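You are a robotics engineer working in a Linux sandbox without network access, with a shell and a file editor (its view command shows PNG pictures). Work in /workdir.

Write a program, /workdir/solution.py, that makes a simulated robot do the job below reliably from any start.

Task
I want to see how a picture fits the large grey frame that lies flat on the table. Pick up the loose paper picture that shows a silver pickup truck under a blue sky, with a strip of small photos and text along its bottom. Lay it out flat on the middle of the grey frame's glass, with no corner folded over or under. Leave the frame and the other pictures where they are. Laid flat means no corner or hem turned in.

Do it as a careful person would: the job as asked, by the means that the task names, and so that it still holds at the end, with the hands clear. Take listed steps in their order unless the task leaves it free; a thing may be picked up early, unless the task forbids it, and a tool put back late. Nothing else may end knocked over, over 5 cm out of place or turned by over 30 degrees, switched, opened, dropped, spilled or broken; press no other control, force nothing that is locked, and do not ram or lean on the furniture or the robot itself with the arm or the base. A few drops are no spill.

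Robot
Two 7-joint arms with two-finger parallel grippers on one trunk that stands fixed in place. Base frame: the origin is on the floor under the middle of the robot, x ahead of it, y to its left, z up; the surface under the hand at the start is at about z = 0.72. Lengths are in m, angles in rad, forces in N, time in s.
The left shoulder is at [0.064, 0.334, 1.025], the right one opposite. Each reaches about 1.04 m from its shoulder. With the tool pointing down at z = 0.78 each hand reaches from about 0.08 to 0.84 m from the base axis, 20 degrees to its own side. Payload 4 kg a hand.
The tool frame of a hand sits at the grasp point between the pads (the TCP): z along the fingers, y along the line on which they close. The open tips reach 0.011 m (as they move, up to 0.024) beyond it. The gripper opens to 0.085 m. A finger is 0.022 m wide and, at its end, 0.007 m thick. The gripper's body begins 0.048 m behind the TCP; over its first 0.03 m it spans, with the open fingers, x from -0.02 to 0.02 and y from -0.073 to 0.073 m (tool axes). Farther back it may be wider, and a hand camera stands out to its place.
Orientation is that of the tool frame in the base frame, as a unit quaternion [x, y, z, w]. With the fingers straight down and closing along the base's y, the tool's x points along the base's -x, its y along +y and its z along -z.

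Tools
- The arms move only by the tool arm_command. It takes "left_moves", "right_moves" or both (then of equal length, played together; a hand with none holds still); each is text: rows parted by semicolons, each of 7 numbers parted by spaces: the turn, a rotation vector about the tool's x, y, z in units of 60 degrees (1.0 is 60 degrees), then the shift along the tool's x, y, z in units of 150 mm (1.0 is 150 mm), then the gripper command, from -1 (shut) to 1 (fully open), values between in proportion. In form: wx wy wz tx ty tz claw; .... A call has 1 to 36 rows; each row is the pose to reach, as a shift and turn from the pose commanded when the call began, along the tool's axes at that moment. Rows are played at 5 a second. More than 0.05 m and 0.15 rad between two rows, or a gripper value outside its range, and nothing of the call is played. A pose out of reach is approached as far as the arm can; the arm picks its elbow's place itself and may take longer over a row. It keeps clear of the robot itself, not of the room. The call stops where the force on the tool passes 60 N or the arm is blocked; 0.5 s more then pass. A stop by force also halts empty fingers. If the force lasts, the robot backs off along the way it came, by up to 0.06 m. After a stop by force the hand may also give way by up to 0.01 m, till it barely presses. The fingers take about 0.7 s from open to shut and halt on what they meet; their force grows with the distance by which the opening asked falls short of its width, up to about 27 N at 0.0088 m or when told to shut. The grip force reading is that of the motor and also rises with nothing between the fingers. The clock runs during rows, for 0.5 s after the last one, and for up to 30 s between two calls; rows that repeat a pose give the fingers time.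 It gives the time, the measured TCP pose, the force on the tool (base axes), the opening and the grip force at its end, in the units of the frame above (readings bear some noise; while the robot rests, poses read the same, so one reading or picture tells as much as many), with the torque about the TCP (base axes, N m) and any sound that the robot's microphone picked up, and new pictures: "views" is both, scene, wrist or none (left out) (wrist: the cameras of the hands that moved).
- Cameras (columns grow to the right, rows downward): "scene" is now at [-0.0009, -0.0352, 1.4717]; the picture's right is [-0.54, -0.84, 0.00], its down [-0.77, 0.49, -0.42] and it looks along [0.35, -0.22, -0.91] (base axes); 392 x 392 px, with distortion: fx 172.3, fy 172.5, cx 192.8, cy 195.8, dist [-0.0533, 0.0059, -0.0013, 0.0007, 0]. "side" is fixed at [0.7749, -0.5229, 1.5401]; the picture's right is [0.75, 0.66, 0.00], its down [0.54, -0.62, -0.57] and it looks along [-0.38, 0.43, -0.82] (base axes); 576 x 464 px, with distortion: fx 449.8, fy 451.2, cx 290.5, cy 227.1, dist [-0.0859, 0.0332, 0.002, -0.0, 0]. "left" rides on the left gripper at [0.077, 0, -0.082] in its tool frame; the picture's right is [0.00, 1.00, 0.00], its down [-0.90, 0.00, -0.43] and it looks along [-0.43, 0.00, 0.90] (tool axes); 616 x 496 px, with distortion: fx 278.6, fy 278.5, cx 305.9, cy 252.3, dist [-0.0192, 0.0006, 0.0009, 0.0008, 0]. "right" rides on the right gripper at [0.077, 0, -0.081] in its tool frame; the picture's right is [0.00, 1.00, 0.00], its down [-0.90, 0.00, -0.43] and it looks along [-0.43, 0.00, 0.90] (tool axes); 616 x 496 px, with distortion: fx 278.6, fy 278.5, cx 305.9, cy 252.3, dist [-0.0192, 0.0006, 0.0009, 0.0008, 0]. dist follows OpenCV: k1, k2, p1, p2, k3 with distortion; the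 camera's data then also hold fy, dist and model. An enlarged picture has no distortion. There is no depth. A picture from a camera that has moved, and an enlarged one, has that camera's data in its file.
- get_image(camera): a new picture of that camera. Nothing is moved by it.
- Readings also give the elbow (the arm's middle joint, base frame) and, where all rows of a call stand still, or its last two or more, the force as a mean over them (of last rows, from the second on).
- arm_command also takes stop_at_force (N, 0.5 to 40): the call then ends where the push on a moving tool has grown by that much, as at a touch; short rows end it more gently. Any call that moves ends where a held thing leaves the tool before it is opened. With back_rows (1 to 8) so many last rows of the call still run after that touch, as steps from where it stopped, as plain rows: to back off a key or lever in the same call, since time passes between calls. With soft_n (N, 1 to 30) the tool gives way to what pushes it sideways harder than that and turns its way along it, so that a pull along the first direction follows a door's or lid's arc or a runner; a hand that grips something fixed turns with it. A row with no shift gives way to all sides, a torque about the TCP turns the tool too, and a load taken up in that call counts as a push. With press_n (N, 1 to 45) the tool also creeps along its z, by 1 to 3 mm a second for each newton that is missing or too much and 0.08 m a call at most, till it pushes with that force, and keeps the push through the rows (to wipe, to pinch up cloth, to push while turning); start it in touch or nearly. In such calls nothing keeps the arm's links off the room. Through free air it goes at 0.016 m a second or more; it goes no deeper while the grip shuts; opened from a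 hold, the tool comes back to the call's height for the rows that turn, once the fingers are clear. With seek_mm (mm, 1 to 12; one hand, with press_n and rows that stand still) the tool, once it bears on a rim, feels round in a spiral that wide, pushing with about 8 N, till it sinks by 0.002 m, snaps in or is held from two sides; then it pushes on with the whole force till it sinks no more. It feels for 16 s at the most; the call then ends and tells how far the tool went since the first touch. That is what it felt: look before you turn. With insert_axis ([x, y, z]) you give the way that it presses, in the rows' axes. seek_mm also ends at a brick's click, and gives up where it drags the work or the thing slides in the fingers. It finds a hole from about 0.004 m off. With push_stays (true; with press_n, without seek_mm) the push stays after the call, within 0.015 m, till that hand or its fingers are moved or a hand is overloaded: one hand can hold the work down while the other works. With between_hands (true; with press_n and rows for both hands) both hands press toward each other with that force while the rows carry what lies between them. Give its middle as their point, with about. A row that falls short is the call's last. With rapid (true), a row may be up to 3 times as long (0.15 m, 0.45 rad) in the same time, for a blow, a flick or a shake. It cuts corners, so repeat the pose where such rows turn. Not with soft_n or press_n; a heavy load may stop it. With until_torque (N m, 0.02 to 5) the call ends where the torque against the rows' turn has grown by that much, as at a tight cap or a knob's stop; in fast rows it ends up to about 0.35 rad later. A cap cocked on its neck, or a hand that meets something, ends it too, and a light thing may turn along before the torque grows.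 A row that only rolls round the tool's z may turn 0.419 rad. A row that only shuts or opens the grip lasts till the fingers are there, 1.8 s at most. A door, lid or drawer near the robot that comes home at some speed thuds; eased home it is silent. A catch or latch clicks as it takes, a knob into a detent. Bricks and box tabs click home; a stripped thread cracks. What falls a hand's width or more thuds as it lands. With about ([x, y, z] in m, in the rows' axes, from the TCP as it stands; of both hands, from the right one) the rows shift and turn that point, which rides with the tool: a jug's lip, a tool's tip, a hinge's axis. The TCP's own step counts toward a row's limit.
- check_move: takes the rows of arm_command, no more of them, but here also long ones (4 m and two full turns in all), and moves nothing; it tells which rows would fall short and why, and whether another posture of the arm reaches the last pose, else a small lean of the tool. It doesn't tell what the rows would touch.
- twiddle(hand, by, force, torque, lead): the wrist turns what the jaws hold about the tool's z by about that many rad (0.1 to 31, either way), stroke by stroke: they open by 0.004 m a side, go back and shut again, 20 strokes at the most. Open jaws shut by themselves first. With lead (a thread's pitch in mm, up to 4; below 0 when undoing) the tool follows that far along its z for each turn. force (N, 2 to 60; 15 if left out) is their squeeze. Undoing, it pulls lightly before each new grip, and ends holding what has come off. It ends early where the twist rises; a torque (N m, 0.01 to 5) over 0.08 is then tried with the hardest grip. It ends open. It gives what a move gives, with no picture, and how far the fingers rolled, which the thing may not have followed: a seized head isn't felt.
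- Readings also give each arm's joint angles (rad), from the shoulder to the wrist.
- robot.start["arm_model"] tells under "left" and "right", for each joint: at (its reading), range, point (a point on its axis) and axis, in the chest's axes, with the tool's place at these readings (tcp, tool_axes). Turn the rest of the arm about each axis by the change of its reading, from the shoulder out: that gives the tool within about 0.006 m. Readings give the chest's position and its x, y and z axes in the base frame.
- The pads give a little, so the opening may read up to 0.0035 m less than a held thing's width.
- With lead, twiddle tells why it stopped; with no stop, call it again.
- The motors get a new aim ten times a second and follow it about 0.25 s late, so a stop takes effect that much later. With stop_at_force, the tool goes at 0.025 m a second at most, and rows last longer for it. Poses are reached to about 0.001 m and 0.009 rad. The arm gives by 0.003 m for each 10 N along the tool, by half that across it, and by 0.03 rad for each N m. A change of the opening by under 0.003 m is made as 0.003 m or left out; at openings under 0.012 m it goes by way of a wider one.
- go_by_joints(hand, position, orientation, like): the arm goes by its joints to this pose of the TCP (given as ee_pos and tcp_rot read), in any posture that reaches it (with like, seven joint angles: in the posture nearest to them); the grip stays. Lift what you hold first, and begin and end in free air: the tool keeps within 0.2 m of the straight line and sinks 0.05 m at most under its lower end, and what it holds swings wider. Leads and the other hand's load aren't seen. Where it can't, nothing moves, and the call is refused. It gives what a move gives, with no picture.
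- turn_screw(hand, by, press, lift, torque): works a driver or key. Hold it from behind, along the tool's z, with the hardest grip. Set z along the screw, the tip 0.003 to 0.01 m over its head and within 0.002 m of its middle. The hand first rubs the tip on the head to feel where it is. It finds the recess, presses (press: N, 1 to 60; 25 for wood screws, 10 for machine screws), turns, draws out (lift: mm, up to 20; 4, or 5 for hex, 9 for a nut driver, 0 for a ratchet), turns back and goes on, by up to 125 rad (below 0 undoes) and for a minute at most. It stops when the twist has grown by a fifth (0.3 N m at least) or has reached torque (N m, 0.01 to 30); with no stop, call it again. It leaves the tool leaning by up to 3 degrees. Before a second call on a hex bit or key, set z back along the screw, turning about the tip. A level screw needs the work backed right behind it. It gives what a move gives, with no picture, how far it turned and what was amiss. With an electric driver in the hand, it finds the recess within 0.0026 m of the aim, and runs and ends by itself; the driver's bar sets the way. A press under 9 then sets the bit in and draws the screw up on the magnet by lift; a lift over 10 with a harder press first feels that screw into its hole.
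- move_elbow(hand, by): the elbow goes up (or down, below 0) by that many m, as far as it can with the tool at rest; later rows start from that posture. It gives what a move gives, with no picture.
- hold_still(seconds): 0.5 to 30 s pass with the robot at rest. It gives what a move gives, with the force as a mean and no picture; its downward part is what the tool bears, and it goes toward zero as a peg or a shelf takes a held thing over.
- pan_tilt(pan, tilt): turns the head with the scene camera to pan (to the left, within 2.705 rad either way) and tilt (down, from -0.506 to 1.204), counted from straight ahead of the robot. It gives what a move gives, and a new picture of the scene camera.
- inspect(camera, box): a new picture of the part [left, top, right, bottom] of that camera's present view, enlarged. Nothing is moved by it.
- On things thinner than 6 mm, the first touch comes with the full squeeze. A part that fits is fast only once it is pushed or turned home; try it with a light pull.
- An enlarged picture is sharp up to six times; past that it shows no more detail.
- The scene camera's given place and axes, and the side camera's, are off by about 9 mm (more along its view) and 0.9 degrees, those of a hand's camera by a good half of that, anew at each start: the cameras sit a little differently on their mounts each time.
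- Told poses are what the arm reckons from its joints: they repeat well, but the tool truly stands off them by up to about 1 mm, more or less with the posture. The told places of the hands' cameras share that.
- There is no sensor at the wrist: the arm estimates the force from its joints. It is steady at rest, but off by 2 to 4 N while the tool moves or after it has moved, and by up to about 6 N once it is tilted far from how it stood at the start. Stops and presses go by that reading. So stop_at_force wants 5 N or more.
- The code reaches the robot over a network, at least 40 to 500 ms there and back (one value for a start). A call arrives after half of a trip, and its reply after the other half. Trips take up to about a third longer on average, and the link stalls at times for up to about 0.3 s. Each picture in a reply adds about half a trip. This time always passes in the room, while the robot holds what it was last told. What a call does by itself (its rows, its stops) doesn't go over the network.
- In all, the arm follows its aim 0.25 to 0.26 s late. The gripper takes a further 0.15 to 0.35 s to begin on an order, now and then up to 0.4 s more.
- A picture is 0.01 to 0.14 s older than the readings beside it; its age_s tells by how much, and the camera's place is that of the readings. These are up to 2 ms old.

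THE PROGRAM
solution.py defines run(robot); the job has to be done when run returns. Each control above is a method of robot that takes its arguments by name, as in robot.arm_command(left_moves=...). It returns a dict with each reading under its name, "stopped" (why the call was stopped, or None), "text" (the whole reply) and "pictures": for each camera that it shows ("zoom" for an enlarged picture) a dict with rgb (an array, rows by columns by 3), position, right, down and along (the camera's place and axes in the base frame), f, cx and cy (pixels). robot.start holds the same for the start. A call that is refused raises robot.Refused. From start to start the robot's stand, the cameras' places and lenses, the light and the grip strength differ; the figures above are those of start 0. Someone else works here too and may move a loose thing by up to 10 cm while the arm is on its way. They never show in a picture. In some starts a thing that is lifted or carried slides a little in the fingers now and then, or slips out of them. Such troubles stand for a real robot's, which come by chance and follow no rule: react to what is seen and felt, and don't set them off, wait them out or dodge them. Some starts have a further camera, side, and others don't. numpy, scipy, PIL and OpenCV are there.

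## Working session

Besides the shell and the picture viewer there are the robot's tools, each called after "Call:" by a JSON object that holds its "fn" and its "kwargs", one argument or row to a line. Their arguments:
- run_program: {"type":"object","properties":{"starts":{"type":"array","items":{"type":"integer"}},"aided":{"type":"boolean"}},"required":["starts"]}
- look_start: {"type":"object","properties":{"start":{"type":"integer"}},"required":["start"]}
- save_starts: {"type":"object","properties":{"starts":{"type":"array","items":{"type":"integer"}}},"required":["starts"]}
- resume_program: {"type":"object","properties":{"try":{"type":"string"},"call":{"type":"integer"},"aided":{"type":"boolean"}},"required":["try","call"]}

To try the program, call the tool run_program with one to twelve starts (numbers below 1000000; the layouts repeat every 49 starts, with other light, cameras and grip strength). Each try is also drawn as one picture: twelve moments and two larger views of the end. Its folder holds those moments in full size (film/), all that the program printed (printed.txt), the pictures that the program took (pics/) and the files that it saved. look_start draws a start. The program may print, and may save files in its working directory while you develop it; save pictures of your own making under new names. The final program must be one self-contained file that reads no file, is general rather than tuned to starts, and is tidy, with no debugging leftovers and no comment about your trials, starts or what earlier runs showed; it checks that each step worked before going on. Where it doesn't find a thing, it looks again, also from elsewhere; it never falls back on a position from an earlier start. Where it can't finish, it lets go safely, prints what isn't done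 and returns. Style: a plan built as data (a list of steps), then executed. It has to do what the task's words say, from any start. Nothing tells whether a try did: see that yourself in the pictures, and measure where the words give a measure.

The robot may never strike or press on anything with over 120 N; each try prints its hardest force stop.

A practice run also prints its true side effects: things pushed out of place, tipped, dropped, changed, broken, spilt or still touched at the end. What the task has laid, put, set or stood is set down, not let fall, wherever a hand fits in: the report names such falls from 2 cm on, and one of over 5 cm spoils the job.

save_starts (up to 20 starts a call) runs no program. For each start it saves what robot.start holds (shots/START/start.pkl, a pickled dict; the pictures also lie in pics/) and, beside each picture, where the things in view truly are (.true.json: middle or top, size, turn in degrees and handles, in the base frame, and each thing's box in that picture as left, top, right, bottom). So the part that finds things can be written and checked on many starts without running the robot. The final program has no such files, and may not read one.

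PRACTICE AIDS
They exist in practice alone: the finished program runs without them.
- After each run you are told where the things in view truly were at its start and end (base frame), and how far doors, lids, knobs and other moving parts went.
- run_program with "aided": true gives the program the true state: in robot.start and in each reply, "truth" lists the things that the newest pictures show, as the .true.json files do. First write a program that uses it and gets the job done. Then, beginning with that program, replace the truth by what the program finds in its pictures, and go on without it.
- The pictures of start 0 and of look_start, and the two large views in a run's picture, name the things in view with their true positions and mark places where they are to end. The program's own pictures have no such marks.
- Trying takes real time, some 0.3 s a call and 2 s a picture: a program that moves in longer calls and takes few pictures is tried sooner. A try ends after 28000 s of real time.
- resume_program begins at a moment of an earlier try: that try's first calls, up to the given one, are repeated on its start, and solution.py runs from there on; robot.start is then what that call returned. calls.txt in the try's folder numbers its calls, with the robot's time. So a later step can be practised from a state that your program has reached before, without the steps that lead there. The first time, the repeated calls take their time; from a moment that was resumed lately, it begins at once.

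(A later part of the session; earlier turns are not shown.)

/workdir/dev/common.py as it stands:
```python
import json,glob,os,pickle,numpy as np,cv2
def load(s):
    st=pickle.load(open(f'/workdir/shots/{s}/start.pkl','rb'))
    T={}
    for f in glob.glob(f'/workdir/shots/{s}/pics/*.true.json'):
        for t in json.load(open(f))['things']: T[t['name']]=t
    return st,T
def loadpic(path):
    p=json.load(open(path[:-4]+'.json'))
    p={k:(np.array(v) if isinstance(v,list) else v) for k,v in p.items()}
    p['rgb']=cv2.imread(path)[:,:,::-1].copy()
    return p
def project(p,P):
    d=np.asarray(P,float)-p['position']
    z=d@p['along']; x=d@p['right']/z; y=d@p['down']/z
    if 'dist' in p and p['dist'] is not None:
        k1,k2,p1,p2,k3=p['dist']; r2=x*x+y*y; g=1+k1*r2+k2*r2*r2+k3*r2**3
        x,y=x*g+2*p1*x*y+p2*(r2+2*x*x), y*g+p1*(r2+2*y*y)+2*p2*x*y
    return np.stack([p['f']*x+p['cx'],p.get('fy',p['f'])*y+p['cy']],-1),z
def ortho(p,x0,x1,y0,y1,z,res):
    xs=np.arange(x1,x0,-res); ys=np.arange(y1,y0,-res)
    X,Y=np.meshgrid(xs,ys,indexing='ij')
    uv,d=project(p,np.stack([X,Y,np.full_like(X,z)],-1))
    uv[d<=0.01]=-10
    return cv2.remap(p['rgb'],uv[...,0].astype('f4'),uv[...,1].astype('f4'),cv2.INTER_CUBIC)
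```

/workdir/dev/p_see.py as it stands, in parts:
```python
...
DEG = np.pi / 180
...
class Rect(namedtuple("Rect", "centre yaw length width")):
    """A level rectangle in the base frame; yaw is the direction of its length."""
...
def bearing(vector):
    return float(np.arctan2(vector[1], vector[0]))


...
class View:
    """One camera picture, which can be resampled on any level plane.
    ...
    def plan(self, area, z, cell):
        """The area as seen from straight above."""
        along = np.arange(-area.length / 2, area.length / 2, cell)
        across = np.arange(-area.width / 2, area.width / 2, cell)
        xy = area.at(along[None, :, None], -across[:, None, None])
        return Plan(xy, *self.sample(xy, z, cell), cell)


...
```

Call:
{"fn": "run_program", "kwargs": {
  "starts": [2,3]
}}

```text
start 2: the program ran to its end; ended at 106 s after 46 calls; force stops 0; side effects: none; picture: runs/011_start2/film.png
truly, at the start (base frame, m): silver pickup picture middle [0.38, -0.5, 0.72], its own corners [[0.272, -0.619, 0.72], [0.466, -0.636, 0.72], [0.488, -0.381, 0.72], [0.294, -0.364, 0.72]], 100% lying open; grey frame recess top [0.655, -0.15, 0.728], turned 93.0 degrees; rag middle [0.645, -0.61, 0.722], its own corners [[0.554, -0.507, 0.721], [0.535, -0.536, 0.723], [0.751, -0.545, 0.724], [0.762, -0.54, 0.721]], 50% lying open; large picture frame middle [0.655, -0.15, 0.727], turned 93.0 degrees; grey frame glass middle [0.655, -0.15, 0.727], turned 93.0 degrees; spotted backing board middle [0.655, -0.15, 0.724], turned 93.0 degrees; picture frame middle [0.887, -0.424, 0.834], turned -98.0 degrees; white frame pane middle [0.891, -0.425, 0.831], turned -98.0 degrees; two pickups picture middle [0.892, -0.425, 0.831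], its own corners [[0.862, -0.336, 0.73], [0.837, -0.501, 0.73], [0.922, -0.514, 0.932], [0.947, -0.349, 0.932]], 41% lying open; purple brochure page middle [0.685, 0.162, 0.72], its own corners [[0.536, 0.068, 0.72], [0.825, 0.056, 0.72], [0.834, 0.256, 0.72], [0.545, 0.268, 0.721]], 100% lying open; black pickup picture middle [0.696, 0.157, 0.721], its own corners [[0.548, 0.052, 0.72], [0.844, 0.052, 0.72], [0.844, 0.262, 0.72], [0.547, 0.262, 0.721]], 100% lying open
truly, at the end (base frame, m): silver pickup picture middle [0.652, -0.15, 0.728], its own corners [[0.563, -0.283, 0.731], [0.757, -0.272, 0.728], [0.742, -0.017, 0.728], [0.548, -0.029, 0.732]], 100% lying open; grey frame recess top [0.655, -0.15, 0.728], turned 93.0 degrees; large picture frame middle [0.655, -0.15, 0.727], turned 93.0 degrees; grey frame glass middle [0.655, -0.15, 0.727], turned 93.0 degrees; spotted backing board middle [0.655, -0.15, 0.724], turned 93.0 degrees; purple brochure page middle [0.685, 0.162, 0.72], its own corners [[0.536, 0.068, 0.72], [0.825, 0.056, 0.72], [0.834, 0.256, 0.72], [0.545, 0.268, 0.721]], 100% lying open; black pickup picture middle [0.696, 0.157, 0.721], its own corners [[0.548, 0.052, 0.72], [0.844, 0.052, 0.72], [0.844, 0.262, 0.72], [0.547, 0.262, 0.721]], 100% lying open; picture frame middle [0.887, -0.424, 0.834], turned -98.0 degrees; rag middle [0.645, -0.61, 0.722], its own corners [[0.554, -0.507, 0.721], [0.535, -0.536, 0.723], [0.751, -0.545, 0.724], [0.762, -0.54, 0.721]], 50% lying open; white frame pane middle [0.891, -0.425, 0.831], turned -98.0 degrees; two pickups picture middle [0.892, -0.425, 0.831], its own corners [[0.862, -0.336, 0.73], [0.837, -0.501, 0.73], [0.922, -0.514, 0.932], [0.947, -0.349, 0.932]], 41% lying open
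truly, parts that move: white frame strut turns from 0 (shut) to 38 (open) degrees: 38.4 at the start, 38.4 to 38.4 on the way, 38.4 at the end
he frame t 7.0 [0.5116, -0.5223, 0.9976] w 0.0852 q [0.01, 0.52, 0.68, 1.42, -0.33, 1.32, -2.45]
       spot (R(0.3815 -0.4915 84.00 0.2550 0.1950), 0.8877)
       calibrate [0.0036, -0.0079, 0.001, -0.0005, 0.0008, -0.019]
       outline R(0.3797 -0.4995 85.50 0.2569 0.1951)
== learn the picture t 15.6 [0.409, -0.5028, 0.9842] w 0.0852 q [0.16, 0.26, 0.82, 1.85, -0.26, 1.07, -2.39]
       spot (R(0.6525 -0.1505 -88.00 0.3250 0.2360), 0.7941)
       outline R(0.6538 -0.1494 -85.50 0.3233 0.2371)
       spot (R(0.6641 -0.1537 -88.00 0.3250 0.2360), 0.9086)
       outline R(0.6620 -0.1523 -87.00 0.3358 0.2377)
== measure the frame t 20.2 [0.6459, -0.1492, 0.9936] w 0.0852 q [0.78, 0.76, 0.95, 1.17, -0.61, 1.3, -3.06]
       table_edge R(0.2009 -0.6600 -89.42 0.0000 0.0000)
== find the table's edge t 26.2 [0.3672, -0.6617, 0.9611] w 0.0852 q [-0.18, 0.68, 0.96, 1.46, -0.34, 1.4, -2.0]
       find R(0.3798 -0.4993 85.51 0.2569 0.1951)
== locate the picture t 28.0 [0.387, -0.4989, 0.987] w 0.0852 q [0.37, 0.21, 1.06, 1.94, -0.28, 1.03, -2.33]
       find R(0.3797 -0.4988 85.46 0.2569 0.1951)
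       slide 0.7204
       find R(0.2517 -0.6206 90.78 0.2569 0.1951)
== slide it over the edge t 43.1 [0.261, -0.6205, 0.9882] w 0.0852 q [-0.13, 0.2, 1.09, 1.94, -0.31, 1.09, -1.79]
       find R(0.2526 -0.6210 90.70 0.2569 0.1951)
== take it by its faces t 62.9 [0.1606, -0.6215, 0.7308] w 0.0015 q [-2.04, 1.28, 0.13, 2.03, 2.04, -1.25, -1.36]
== lift it t 67.7 [0.3119, -0.6275, 0.9258] w 0.0015 q [-1.77, 0.75, -0.08, 2.33, 1.76, -1.22, -1.64]
       spot (R(0.6623 -0.1525 -88.00 0.3250 0.2360), 0.9367)
       outline R(0.6619 -0.1524 -87.00 0.3350 0.2369)
       spot (R(0.6623 -0.1525 -88.00 0.3250 0.2360), 0.8468)
       outline R(0.6616 -0.1511 -87.00 0.3320 0.2350)
== carry it to the frame t 76.3 [0.629, -0.1517, 0.9272] w 0.0015 q [0.34, 0.76, -0.23, 2.29, -0.48, -1.24, -1.38]
== lay it on the glass t 82.7 [0.5645, -0.1554, 0.7614] w 0.0015 q [0.35, 1.05, -0.26, 2.32, -0.48, -1.25, -1.45]
== let go t 87.9 [0.5202, -0.1596, 0.8421] w 0.0163 q [0.33, 0.63, -0.3, 2.37, -0.74, -0.76, -1.23]
       find R(0.6521 -0.1496 93.92 0.2569 0.1951)
       outline R(0.6548 -0.1497 -86.50 0.3237 0.2352)
       corners True
== centre it t 102.6 [0.6365, -0.1507, 0.9951] w 0.0852 q [0.82, 0.77, 1.04, 1.2, -0.66, 1.32, -3.03]
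== clear the hands t 105.8 [0.501, -0.299, 0.9887] w 0.0852 q [0.78, 0.53, 1.12, 1.62, -0.5, 1.3, -2.72]
Done: the picture lies flat on the middle of the glass.

start 3: the program ran to its end; ended at 10 s after 7 calls; force stops 0; side effects: none; picture: runs/011_start3/film.png
truly, at the start (base frame, m): silver pickup picture middle [0.48, -0.45, 0.72], its own corners [[0.372, -0.569, 0.72], [0.566, -0.586, 0.72], [0.588, -0.332, 0.72], [0.394, -0.315, 0.72]], 100% lying open; grey frame recess top [0.755, -0.1, 0.728], turned 93.0 degrees; purple brochure page middle [0.785, 0.212, 0.72], its own corners [[0.636, 0.118, 0.72], [0.926, 0.106, 0.72], [0.934, 0.305, 0.72], [0.645, 0.318, 0.721]], 100% lying open; large picture frame middle [0.755, -0.1, 0.727], turned 93.0 degrees; grey frame glass middle [0.755, -0.1, 0.727], turned 93.0 degrees; black pickup picture middle [0.796, 0.207, 0.721], its own corners [[0.648, 0.102, 0.72], [0.945, 0.102, 0.72], [0.945, 0.312, 0.72], [0.648, 0.312, 0.721]], 100% lying open; spotted backing board middle [0.755, -0.1, 0.724], turned 93.0 degrees; rag middle [0.745, -0.56, 0.722], its own corners [[0.654, -0.457, 0.721], [0.635, -0.487, 0.723], [0.851, -0.496, 0.724], [0.862, -0.49, 0.721]], 50% lying open
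truly, at the end (base frame, m): silver pickup picture middle [0.48, -0.45, 0.72], its own corners [[0.372, -0.569, 0.72], [0.566, -0.586, 0.72], [0.588, -0.332, 0.72], [0.394, -0.315, 0.72]], 100% lying open; grey frame recess top [0.755, -0.1, 0.728], turned 93.0 degrees; purple brochure page middle [0.785, 0.212, 0.72], its own corners [[0.636, 0.118, 0.72], [0.926, 0.106, 0.72], [0.934, 0.305, 0.72], [0.645, 0.318, 0.721]], 100% lying open; black pickup picture middle [0.796, 0.207, 0.721], its own corners [[0.648, 0.102, 0.72], [0.945, 0.102, 0.72], [0.945, 0.312, 0.72], [0.648, 0.312, 0.721]], 100% lying open; rag middle [0.745, -0.56, 0.722], its own corners [[0.654, -0.457, 0.721], [0.635, -0.487, 0.723], [0.851, -0.496, 0.724], [0.862, -0.49, 0.721]], 50% lying open; large picture frame middle [0.755, -0.1, 0.727], turned 93.0 degrees; grey frame glass middle [0.755, -0.1, 0.727], turned 93.0 degrees
       spot (R(0.4888 -0.4488 88.00 0.2550 0.1950), 0.8628)
== find the picture t 0.0 [0.4886, -0.4481, 1.0445] w 0.0852 q [0.41, 0.46, 1.06, 1.48, -0.4, 1.44, -2.48]
       spot (R(0.7663 -0.0963 -88.00 0.3250 0.2360), 0.8530)
== find the frame t 0.0 [0.4886, -0.4481, 1.0445] w 0.0852 q [0.41, 0.46, 1.06, 1.48, -0.4, 1.44, -2.48]
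== aim the left camera at the frame t 6.0 [0.4886, -0.4481, 1.0445] w 0.0852 q [0.41, 0.46, 1.06, 1.48, -0.4, 1.44, -2.48]
aim the left camera at the frame: the left arm fell short of its aim
       spot (R(0.7663 -0.0963 -88.00 0.3250 0.2360), 0.8607)
== find the frame t 6.0 [0.4886, -0.4481, 1.0445] w 0.0852 q [0.41, 0.46, 1.06, 1.48, -0.4, 1.44, -2.48]
== aim the left camera at the frame t 8.4 [0.4886, -0.4481, 1.0445] w 0.0852 q [0.41, 0.46, 1.06, 1.48, -0.4, 1.44, -2.48]
aim the left camera at the frame: the left arm fell short of its aim
       spot (R(0.7663 -0.0963 -88.00 0.3250 0.2360), 0.8595)
== find the frame t 8.4 [0.4886, -0.4481, 1.0445] w 0.0852 q [0.41, 0.46, 1.06, 1.48, -0.4, 1.44, -2.48]
== aim the left camera at the frame t 10.2 [0.4886, -0.4481, 1.0445] w 0.0852 q [0.41, 0.46, 1.06, 1.48, -0.4, 1.44, -2.48]
aim the left camera at the frame: the left arm fell short of its aim
Not done: aim the left camera at the frame, learn the picture, measure the frame, find the table's edge, locate the picture, slide it over the edge, take it by its faces, lift it, carry it to the frame, lay it on the glass, let go, centre it, clear the hands
```

```bash
cd /workdir; for d in $(ls -d runs/* | tail -2); do echo $d; cut -c1-200 $d/printed.txt; done
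```

```text
runs/011_start2
       spot (R(0.3928 -0.5028 84.00 0.2550 0.1950), 0.8424)
== find the picture t 0.0 [0.5116, -0.5222, 0.9975] w 0.0852 q [0.01, 0.52, 0.68, 1.42, -0.33, 1.32, -2.45]
       spot (R(0.6643 -0.1503 -88.00 0.3250 0.2360), 0.7929)
== find the frame t 0.0 [0.5116, -0.5222, 0.9975] w 0.0852 q [0.01, 0.52, 0.68, 1.42, -0.33, 1.32, -2.45]
== aim the left camera at the frame t 7.0 [0.5116, -0.5223, 0.9976] w 0.0852 q [0.01, 0.52, 0.68, 1.42, -0.33, 1.32, -2.45]
       spot (R(0.3815 -0.4915 84.00 0.2550 0.1950), 0.8877)
       calibrate [0.0036, -0.0079, 0.001, -0.0005, 0.0008, -0.019]
       outline R(0.3797 -0.4995 85.50 0.2569 0.1951)
== learn the picture t 15.6 [0.409, -0.5028, 0.9842] w 0.0852 q [0.16, 0.26, 0.82, 1.85, -0.26, 1.07, -2.39]
       spot (R(0.6525 -0.1505 -88.00 0.3250 0.2360), 0.7941)
       outline R(0.6538 -0.1494 -85.50 0.3233 0.2371)
       spot (R(0.6641 -0.1537 -88.00 0.3250 0.2360), 0.9086)
       outline R(0.6620 -0.1523 -87.00 0.3358 0.2377)
== measure the frame t 20.2 [0.6459, -0.1492, 0.9936] w 0.0852 q [0.78, 0.76, 0.95, 1.17, -0.61, 1.3, -3.06]
       table_edge R(0.2009 -0.6600 -89.42 0.0000 0.0000)
== find the table's edge t 26.2 [0.3672, -0.6617, 0.9611] w 0.0852 q [-0.18, 0.68, 0.96, 1.46, -0.34, 1.4, -2.0]
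       find R(0.3798 -0.4993 85.51 0.2569 0.1951)
== locate the picture t 28.0 [0.387, -0.4989, 0.987] w 0.0852 q [0.37, 0.21, 1.06, 1.94, -0.28, 1.03, -2.33]
       find R(0.3797 -0.4988 85.46 0.2569 0.1951)
       slide 0.7204
       find R(0.2517 -0.6206 90.78 0.2569 0.1951)
== slide it over the edge t 43.1 [0.261, -0.6205, 0.9882] w 0.0852 q [-0.13, 0.2, 1.09, 1.94, -0.31, 1.09, -1.79]
       find R(0.2526 -0.6210 90.70 0.2569 0.1951)
== take it by its faces t 62.9 [0.1606, -0.6215, 0.7308] w 0.0015 q [-2.04, 1.28, 0.13, 2.03, 2.04, -1.25, -1.36]
== lift it t 67.7 [0.3119, -0.6275, 0.9258] w 0.0015 q [-1.77, 0.75, -0.08, 2.33, 1.76, -1.22, -1.64]
       spot (R(0.6623 -0.1525 -88.00 0.3250 0.2360), 0.9367)
       outline R(0.6619 -0.1524 -87.00 0.3350 0.2369)
       spot (R(0.6623 -0.1525 -88.00 0.3250 0.2360), 0.8468)
       outline R(0.6616 -0.1511 -87.00 0.3320 0.2350)
== carry it to the frame t 76.3 [0.629, -0.1517, 0.9272] w 0.0015 q [0.34, 0.76, -0.23, 2.29, -0.48, -1.24, -1.38]
== lay it on the glass t 82.7 [0.5645, -0.1554, 0.7614] w 0.0015 q [0.35, 1.05, -0.26, 2.32, -0.48, -1.25, -1.45]
== let go t 87.9 [0.5202, -0.1596, 0.8421] w 0.0163 q [0.33, 0.63, -0.3, 2.37, -0.74, -0.76, -1.23]
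       find R(0.6521 -0.1496 93.92 0.2569 0.1951)
       outline R(0.6548 -0.1497 -86.50 0.3237 0.2352)
       corners True
== centre it t 102.6 [0.6365, -0.1507, 0.9951] w 0.0852 q [0.82, 0.77, 1.04, 1.2, -0.66, 1.32, -3.03]
== clear the hands t 105.8 [0.501, -0.299, 0.9887] w 0.0852 q [0.78, 0.53, 1.12, 1.62, -0.5, 1.3, -2.72]
Done: the picture lies flat on the middle of the glass.
runs/011_start3
       spot (R(0.4888 -0.4488 88.00 0.2550 0.1950), 0.8628)
== find the picture t 0.0 [0.4886, -0.4481, 1.0445] w 0.0852 q [0.41, 0.46, 1.06, 1.48, -0.4, 1.44, -2.48]
       spot (R(0.7663 -0.0963 -88.00 0.3250 0.2360), 0.8530)
== find the frame t 0.0 [0.4886, -0.4481, 1.0445] w 0.0852 q [0.41, 0.46, 1.06, 1.48, -0.4, 1.44, -2.48]
== aim the left camera at the frame t 6.0 [0.4886, -0.4481, 1.0445] w 0.0852 q [0.41, 0.46, 1.06, 1.48, -0.4, 1.44, -2.48]
aim the left camera at the frame: the left arm fell short of its aim
       spot (R(0.7663 -0.0963 -88.00 0.3250 0.2360), 0.8607)
== find the frame t 6.0 [0.4886, -0.4481, 1.0445] w 0.0852 q [0.41, 0.46, 1.06, 1.48, -0.4, 1.44, -2.48]
== aim the left camera at the frame t 8.4 [0.4886, -0.4481, 1.0445] w 0.0852 q [0.41, 0.46, 1.06, 1.48, -0.4, 1.44, -2.48]
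aim the left camera at the frame: the left arm fell short of its aim
       spot (R(0.7663 -0.0963 -88.00 0.3250 0.2360), 0.8595)
== find the frame t 8.4 [0.4886, -0.4481, 1.0445] w 0.0852 q [0.41, 0.46, 1.06, 1.48, -0.4, 1.44, -2.48]
== aim the left camera at the frame t 10.2 [0.4886, -0.4481, 1.0445] w 0.0852 q [0.41, 0.46, 1.06, 1.48, -0.4, 1.44, -2.48]
aim the left camera at the frame: the left arm fell short of its aim
Not done: aim the left camera at the frame, learn the picture, measure the frame, find the table's edge, locate the picture, slide it over the edge, take it by its faces, lift it, carry it to the fram
```

```bash
cd /workdir/dev; ls ../runs/011_start2/pics/*.png | xargs -n1 basename | tr '\n' ' '; cat > t_out.py <<'E'
import sys,glob
from common import loadpic
from p_see import *
d='../runs/011_start2/pics/'
seat=np.array([0.0036, -0.0079, 0.001, -0.0005, 0.0008, -0.019])
def V(f,seat=None):
    p=loadpic(f); A=np.c_[p['right'],p['down'],p['along']]
    M=np.array([[0,1,0],[-0.902,0,-0.431],[-0.431,0,0.902]]).T
    R=A@np.linalg.inv(M); tcp=p['position']-R@[0.077,0,-0.081]
    return View(p,(tcp,R),seat)
fs=sorted(glob.glob(d+'*right.png')); ls=sorted(glob.glob(d+'*left.png'))
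ims=[]
for f,s in ((fs[4],seat),(fs[-1],seat),(ls[1],None),(ls[-1],None)):
    v=V(f,s); print(f,v.tool[0].round(3),np.degrees(bearing(-v.tool[1][:,0])))
    pl=v.plan(Rect(np.array([0.655,-0.15]),93*DEG,0.42,0.32),0.735,0.0006); im=pl.rgb*pl.seen[...,None]
    c=lambda a,b:(int((0.21+a)/0.0006),int((0.16+b)/0.0006))
    im=np.ascontiguousarray(im); cv2.rectangle(im,c(-.1625,-.118),c(.1625,.118),(255,0,0),1); ims.append(im)
cv2.imwrite('o.png',np.vstack([np.hstack(ims[:2]),np.hstack(ims[2:])])[:,:,::-1])
E
python3 t_out.py; python3 - <<'E'
import json,glob
print([ (f[-14:],json.load(open(f))['position']) for f in sorted(glob.glob('/workdir/runs/011_start3/pics/*left.json'))])
E
```

```text
000_left.png 000_right.png 000_scene.png 000_side.png 001_scene.png 002_scene.png 006_right.png 009_right.png 011_right.png 014_right.png 015_left.png 018_right.png 020_right.png 025_right.png 031_right.png 036_right.png 043_left.png 046_left.png 059_right.png ../runs/011_start2/pics/014_right.png [ 0.644 -0.149  0.994] 0.06640048978596706
../runs/011_start2/pics/059_right.png [ 0.635 -0.151  0.995] -0.08359270772190305
../runs/011_start2/pics/015_left.png [0.56  0.137 1.085] -68.5043808638814
../runs/011_start2/pics/046_left.png [0.56  0.137 1.085] -68.516331703178
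[('/000_left.json', [0.4591, 0.0881, 1.0719])]
```

View /workdir/dev/o.png

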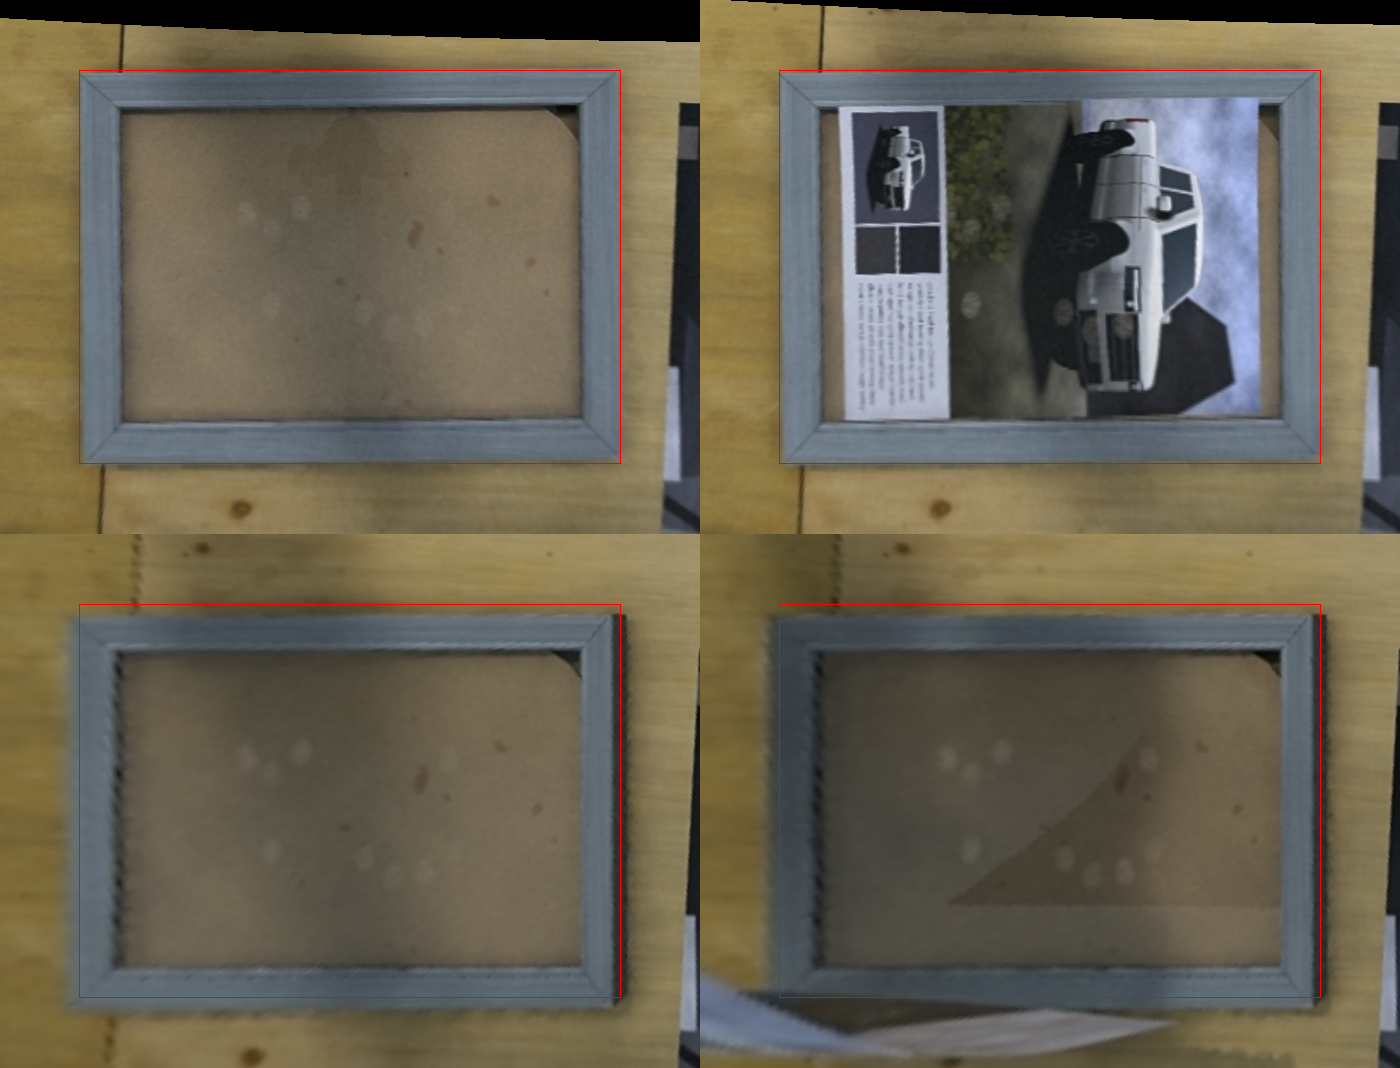

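```bash
cd /workdir/dev && cat build.sh && wc -l p_*.py && cat p_see.py
```

```text
#!/bin/bash
cd /workdir/dev; cat p_see.py p_move.py p_job.py "$@" > ../solution.py; python3 -c "import ast;ast.parse(open('/workdir/solution.py').read())"
   24 p_dbg.py
  336 p_job.py
  141 p_move.py
  327 p_see.py
  828 total
"""Lay the silver pickup picture flat on the middle of the grey frame's glass.

Paper cannot be pinched off a table without creasing it. So the right hand slides the picture a
little way over the table's near edge, takes it there by its faces, carries it to the frame and
lays it down from its far edge on. The left hand only holds its camera on the frame.
"""
from collections import namedtuple

import cv2
import numpy as np
from scipy.optimize import least_squares
from scipy.spatial.transform import Rotation

DEG = np.pi / 180
UP = np.array([0.0, 0.0, 1.0])

# ---------------------------------------------------------------- geometry


class Rect(namedtuple("Rect", "centre yaw length width")):
    """A level rectangle in the base frame; yaw is the direction of its length."""

    def at(self, along, across):
        return self.centre + along * heading(self.yaw) + across * heading(self.yaw + 90 * DEG)

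    def local(self, points):
        offset = np.asarray(points)[..., :2] - self.centre
        return np.stack([offset @ heading(self.yaw), offset @ heading(self.yaw + 90 * DEG)], -1)

    def corners(self):
        return np.array([self.at(a * self.length / 2, b * self.width / 2)
                         for a, b in ((1, 1), (-1, 1), (-1, -1), (1, -1))])


def heading(yaw):
    return np.array([np.cos(yaw), np.sin(yaw)])


def bearing(vector):
    return float(np.arctan2(vector[1], vector[0]))


def wrap(angle, period=2 * np.pi):
    return (angle + period / 2) % period - period / 2


def lifted(xy, z):
    return np.array([xy[0], xy[1], z], float)


def turn(axis, angle):
    return Rotation.from_euler(axis, angle).as_matrix()


# ---------------------------------------------------------------- seeing

# What the things look like from above: zones (kind, weight, boxes). A box gives its span along
# and across the thing, in halves of the thing's rough size.
AROUND = [(-1.2, -1.04, -1.0, 1.0), (1.04, 1.2, -1.0, 1.0), (-1.0, 1.0, -1.25, -1.05), (-1.0, 1.0, 1.05, 1.25)]
Look = namedtuple("Look", "length width zones")
PICTURE = Look(0.255, 0.195, [
    ("sky", 1.0, [(0.7, 1.0, -1.0, 1.0)]),
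    ("ink", 0.5, [(-0.1, 0.7, -1.0, 1.0)]),
    ("dark", 1.0, [(-0.48, -0.05, -1.0, 1.0)]),
    ("ink", 1.0, [(-1.0, -0.52, -1.0, 1.0)]),
    ("wood", 1.0, AROUND),
])
FRAME = Look(0.325, 0.236, [
    ("grey", 2.0, [(-1.0, -0.87, -1.0, 1.0), (0.87, 1.0, -1.0, 1.0), (-1.0, 1.0, -1.0, -0.82), (-1.0, 1.0, 0.82, 1.0)]),
    ("board", 1.0, [(-0.83, 0.83, -0.77, 0.77)]),
    ("wood", 1.0, AROUND),
])
FRAME_HEIGHT = 0.015
GLASS_HEIGHT = 0.008


def ramp(value, low, high):
    return np.clip((value - low) / (high - low), 0, 1).astype(np.float32)


class View:
    """One camera picture, which can be resampled on any level plane.

    A hand camera's view also has the tool's pose, and a correction of the camera's seat on the
    tool: a shift and a rotation vector in the tool's axes.
    """

    def __init__(self, picture, tool=None, seat=None):
        self.picture, self.tool = picture, tool
        self.origin = np.array(picture["position"], float)
        self.axes = np.array([picture["right"], picture["down"], picture["along"]], float)
        self.rgb = np.ascontiguousarray(picture["rgb"][..., :3])
        self.fingers = None
        if tool is not None:
            tcp, axes = tool
            if seat is not None:
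                self.origin = self.origin + axes @ seat[:3]
                self.axes = Rotation.from_rotvec(axes @ seat[3:]).apply(self.axes)
            normal = np.cross(axes[:, 1], tcp + axes @ [0.016, 0.0, 0.02] - self.origin)
            self.fingers = normal * np.sign(normal @ axes[:, 0])

    def reseated(self, seat):
        return View(self.picture, self.tool, seat)

    def rays(self, xy, z):
        """Directions, in the camera's axes, to points on a level plane."""
        return (np.column_stack([xy, np.full(len(xy), z)]) - self.origin) @ self.axes.T

    def ground(self, rays, z):
        """Where such directions meet a level plane."""
        rays = rays @ self.axes
        return self.origin[:2] + rays[:, :2] * ((z - self.origin[2]) / rays[:, 2:])

    def sample(self, xy, z, cell):
        """Colours at a grid of points, and which of them are in sight."""
        ray = np.dstack([xy, np.full(xy.shape[:2], z)]) - self.origin
        x, y, depth = np.moveaxis(ray @ self.axes.T, -1, 0)
        seen = depth > 0.02
        x, y = x / np.maximum(depth, 0.02), y / np.maximum(depth, 0.02)
        r2 = x * x + y * y
        seen &= r2 < 3.0
        k1, k2, p1, p2, k3 = self.picture.get("dist", np.zeros(5))
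        gain = 1 + r2 * (k1 + r2 * (k2 + r2 * k3))
        f = self.picture["f"]
        u = f * (x * gain + 2 * p1 * x * y + p2 * (r2 + 2 * x * x)) + self.picture["cx"]
        v = self.picture.get("fy", f) * (y * gain + p1 * (r2 + 2 * y * y) + 2 * p2 * x * y) + self.picture["cy"]
        seen &= (u > 1) & (v > 1) & (u < self.rgb.shape[1] - 2) & (v < self.rgb.shape[0] - 2)
        if self.fingers is not None:
            seen &= ray @ self.fingers > 0
        blur = 0.4 * cell * f / max(self.origin[2] - z, 0.05)
        source = cv2.GaussianBlur(self.rgb, (0, 0), blur) if blur > 0.5 else self.rgb
        u, v = (np.where(seen, w, 0).astype(np.float32) for w in (u, v))
        return cv2.remap(source, u, v, cv2.INTER_LINEAR), seen

    def plan(self, area, z, cell):
        """The area as seen from straight above."""
        along = np.arange(-area.length / 2, area.length / 2, cell)
        across = np.arange(-area.width / 2, area.width / 2, cell)
        xy = area.at(along[None, :, None], -across[:, None, None])
        return Plan(xy, *self.sample(xy, z, cell), cell)


class Plan(namedtuple("Plan", "xy rgb seen cell")):
    """A view from above: each pixel's place, colour and visibility."""

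    def place(self, pixels):
        pixels = np.asarray(pixels, float)
        origin = self.xy[0, 0]
        return origin + pixels[..., :1] * (self.xy[0, 1] - origin) + pixels[..., 1:] * (self.xy[1, 0] - origin)

    def tones(self):
        """Blueness and lightness, both counted from those of the table's wood."""
        log = np.log(self.rgb.astype(np.float32) + 6)
        blue, light = log[..., 2] - log[..., :2].mean(-1), log.mean(-1)
        if not self.seen.any():
            return blue, light
        warm = self.seen & (blue <= np.percentile(blue[self.seen], 5) + 0.25)
        plain = warm & (blue >= np.percentile(blue[warm], 40))
        return blue - np.median(blue[plain]), light - np.median(light[plain])

    def features(self):
        """Places and descriptors of distinctive points."""
        grey = np.sqrt(cv2.cvtColor(self.rgb, cv2.COLOR_RGB2GRAY).astype(np.float32))
        mask = cv2.erode(self.seen.astype(np.uint8), np.ones((7, 7), np.uint8))
        if not mask.any():
            return np.zeros((0, 2)), None
        grey = np.clip(grey * 240 / np.percentile(grey[self.seen], 99), 0, 255).astype(np.uint8)
        finder = cv2.SIFT_create(contrastThreshold=0.02, enable_precise_upscale=True)
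        points, descriptors = finder.detectAndCompute(grey, mask)
        return self.place(np.reshape([point.pt for point in points], (-1, 2))), descriptors

    def kinds(self):
        """How well each pixel fits each kind of surface, from 0 to 1."""
        blue, light = self.tones()
        return {
            "wood": ramp(blue, 0.2, 0.08),
            "sky": ramp(blue, 0.6, 0.72) * ramp(light, -0.9, -0.5),
            "ink": ramp(blue, 0.3, 0.45),
            "dark": ramp(light, -0.2, -0.5) * ramp(blue, -0.05, 0.1),
            "grey": ramp(blue, 0.35, 0.5) * ramp(light, -0.8, -0.5),
            "board": ramp(blue, 0.08, 0.18) * ramp(blue, 0.5, 0.4),
        }


def zone_kernel(look, boxes, yaw, cell):
    reach = int(0.63 * np.hypot(look.length, look.width) / cell)
    steps = np.arange(-reach, reach + 1) * cell
    local = Rect(np.zeros(2), yaw, 0, 0).local(np.dstack(np.meshgrid(steps, -steps)))
    a, b = local[..., 0] / (look.length / 2), local[..., 1] / (look.width / 2)
    inside = np.any([(a >= a0) & (a <= a1) & (b >= b0) & (b <= b1) for a0, a1, b0, b1 in boxes], axis=0)
    return inside.astype(np.float32) / inside.sum()


def spot(view, look, centre, span, z):
    """The best fit of a look within span of a point: its rectangle and a score from 0 to 1."""
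    margin = look.length * 1.5
    plan = view.plan(Rect(np.asarray(centre, float), 0.0, 2 * span + margin, 2 * span + margin), z, 0.006)
    fits = {kind: np.where(plan.seen, fit - 0.3, 0).astype(np.float32) for kind, fit in plan.kinds().items()}
    allowed = np.abs(plan.xy - centre).max(-1) <= span
    best = (None, -1.0)
    for yaw in np.arange(-180, 180, 4) * DEG:
        score = sum(weight * cv2.filter2D(fits[kind], -1, zone_kernel(look, boxes, yaw, plan.cell),
                                          borderType=cv2.BORDER_CONSTANT) for kind, weight, boxes in look.zones)
        score = np.where(allowed, 0.3 + score / sum(zone[1] for zone in look.zones), 0)
        row, column = np.unravel_index(np.argmax(score), score.shape)
        if score[row, column] > best[1]:
            best = (Rect(plan.xy[row, column], yaw, look.length, look.width), float(score[row, column]))
    return best


def outline(view, rough, z, slack=0.016):
    """Fit a rectangle's four sides to the steps from wood to print or paint; None if one is missing."""
    cell = 0.001
    best = (None, 0.0)
    for yaw in rough.yaw + np.arange(-4, 4.01, 0.25) * DEG:
        area = Rect(rough.centre, yaw, rough.length + 3 * slack, rough.width + 3 * slack)
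        plan = view.plan(area, z, cell)
        cover = ramp(plan.tones()[0], 0.0, 0.5)
        band, skip = int(2.5 * slack / cell), int(2.5 * slack / cell)
        depths, steps = [], []
        for quarter in range(4):
            strip, seen = (np.rot90(image, quarter)[:band, skip:-skip] for image in (cover, plan.seen))
            usable = seen.all(axis=0)
            if usable.mean() < 0.3:
                break
            rise = np.gradient(cv2.GaussianBlur(strip[:, usable].mean(axis=1, keepdims=True), (0, 0), 1.0)[:, 0])
            peak = int(np.argmax(rise[2:-2])) + 2
            near = np.maximum(rise[peak - 2:peak + 3], 0) + 1e-9
            depths.append((peak + near @ np.arange(-2, 3) / near.sum()) * cell)
            steps.append(rise[peak])
        if len(steps) == 4 and min(steps) > 0.04 and sum(steps) > best[1]:
            top, right, bottom, left = depths
            rows, columns = plan.seen.shape
            centre = plan.place([(left / cell + columns - 1 - right / cell) / 2, (top / cell + rows - 1 - bottom / cell) / 2])
            best = (Rect(centre, yaw, (columns - 1) * cell - left - right, (rows - 1) * cell - top - bottom), sum(steps))
    return best[0]


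def matched(known, found, slack):
    """Pairs of places from two sets of features that agree on one shift, turn and scale."""
    none = np.zeros((0, 2)), np.zeros((0, 2))
    if min(len(known[0]), len(found[0])) < 12:
        return none
    pairs = [(a.queryIdx, a.trainIdx) for a, b in cv2.BFMatcher().knnMatch(known[1], found[1], k=2)
             if a.distance < 0.8 * b.distance]
    if len(pairs) < 12:
        return none
    source, target = known[0][[i for i, _ in pairs]], found[0][[j for _, j in pairs]]
    fit, good = cv2.estimateAffinePartial2D(source, target, ransacReprojThreshold=slack, maxIters=5000)
    if fit is None or good.sum() < 12 or abs(np.hypot(*fit[0, :2]) - 1) > 0.15:
        return none
    return source[good[:, 0] > 0], target[good[:, 0] > 0]


def calibrate(views, sheet, z):
    """The camera seat with which several views of one sheet agree; None if they cannot."""
    area = Rect(sheet.centre, sheet.yaw, sheet.length + 0.06, sheet.width + 0.06)
    features = [view.plan(area, z, 0.0007).features() for view in views]
    links = []
    for i, j in zip(range(len(views)), np.roll(range(len(views)), 1)):
        a, b = matched(features[i], features[j], 0.003)
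        if len(a) == 0:
            return None
        links.append((views[i], views[i].rays(a, z), views[j], views[j].rays(b, z)))
    spread = np.array([0.006] * 3 + [0.6 * DEG] * 3)

    def gaps(seat):
        return np.concatenate([a.reseated(seat).ground(rays_a, z) - b.reseated(seat).ground(rays_b, z)
                               for a, rays_a, b, rays_b in links])

    fit = least_squares(lambda x: np.r_[gaps(x * spread).ravel() / 0.0006, x], np.zeros(6), loss="soft_l1").x
    agreed = np.median(np.linalg.norm(gaps(fit * spread), axis=1)) < 0.001 and np.abs(fit).max() < 4
    return fit * spread if agreed else None


class Print:
    """A sheet's face as learnt from one view, by which it is known again wherever it lies."""

    def __init__(self, view, sheet, z):
        self.length, self.width = sheet.length, sheet.width
        places, self.descriptors = view.plan(sheet, z, 0.0007).features()
        self.places = sheet.local(places)
        self.blue = self.blueness(view, sheet, z)

    @staticmethod
    def blueness(view, sheet, z):
        plan = view.plan(sheet._replace(length=sheet.length - 0.012, width=sheet.width - 0.012), z, 0.003)
        blue = plan.tones()[0]
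        return np.where(plan.seen, blue - np.median(blue), np.nan)

    def find(self, view, near, span, z):
        """The sheet's place, if it lies face up with its middle within span of near; else None."""
        size = 2 * span + np.hypot(self.length, self.width)
        found = view.plan(Rect(np.asarray(near, float), 0.0, size, size), z, 0.0007).features()
        own, seen = matched((self.places, self.descriptors), found, 0.002)
        if len(own) == 0:
            return None
        a, b = own - own.mean(0), seen - seen.mean(0)
        yaw = np.arctan2(np.sum(a[:, 0] * b[:, 1] - a[:, 1] * b[:, 0]), np.sum(a * b))
        return Rect(Rect(seen.mean(0), yaw, 0, 0).at(*-own.mean(0)), yaw, self.length, self.width)

    def corners_show(self, view, sheet, z):
        """Whether each corner of the print is where a flat sheet has it."""
        gap = np.abs(self.blueness(view, sheet, z) - self.blue)
        return all(np.mean(np.rot90(gap, quarter)[:5, :5] < 0.22) > 0.6 for quarter in range(4))


def table_edge(view, y, z):
    """The table's near edge about this y, as a rectangle whose width points onto the table; or None."""
    plan = view.plan(Rect(np.array([view.origin[0], y]), 0.0, 0.6, 0.24), z, 0.001)
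    wood = cv2.blur(ramp(plan.tones()[0], 0.4, 0.1), (3, 3))
    points = []
    for row in range(0, len(wood), 3):
        on, off = plan.seen[row] & (wood[row] > 0.5), plan.seen[row] & (wood[row] <= 0.5)
        starts = [i for i in np.flatnonzero(off[:-1] & on[1:]) + 1
                  if i > 12 and off[i - 12:i].all() and on[i:i + 25].all()]
        if starts:
            points.append(plan.place([starts[0] - 0.5, row]))
    if len(points) < 25:
        return None
    points = np.array(points)
    lines = [np.polyfit(pair[:, 1], pair[:, 0], 1) for pair in np.stack([points[:-15], points[15:]], 1)]
    good = max((np.abs(np.polyval(line, points[:, 1]) - points[:, 0]) < 0.002 for line in lines), key=np.sum)
    if good.sum() < 25:
        return None
    line = np.polyfit(points[good, 1], points[good, 0], 1)
    return Rect(np.array([np.polyval(line, y), y]), bearing([-line[0], -1.0]), 0.0, 0.0)
```

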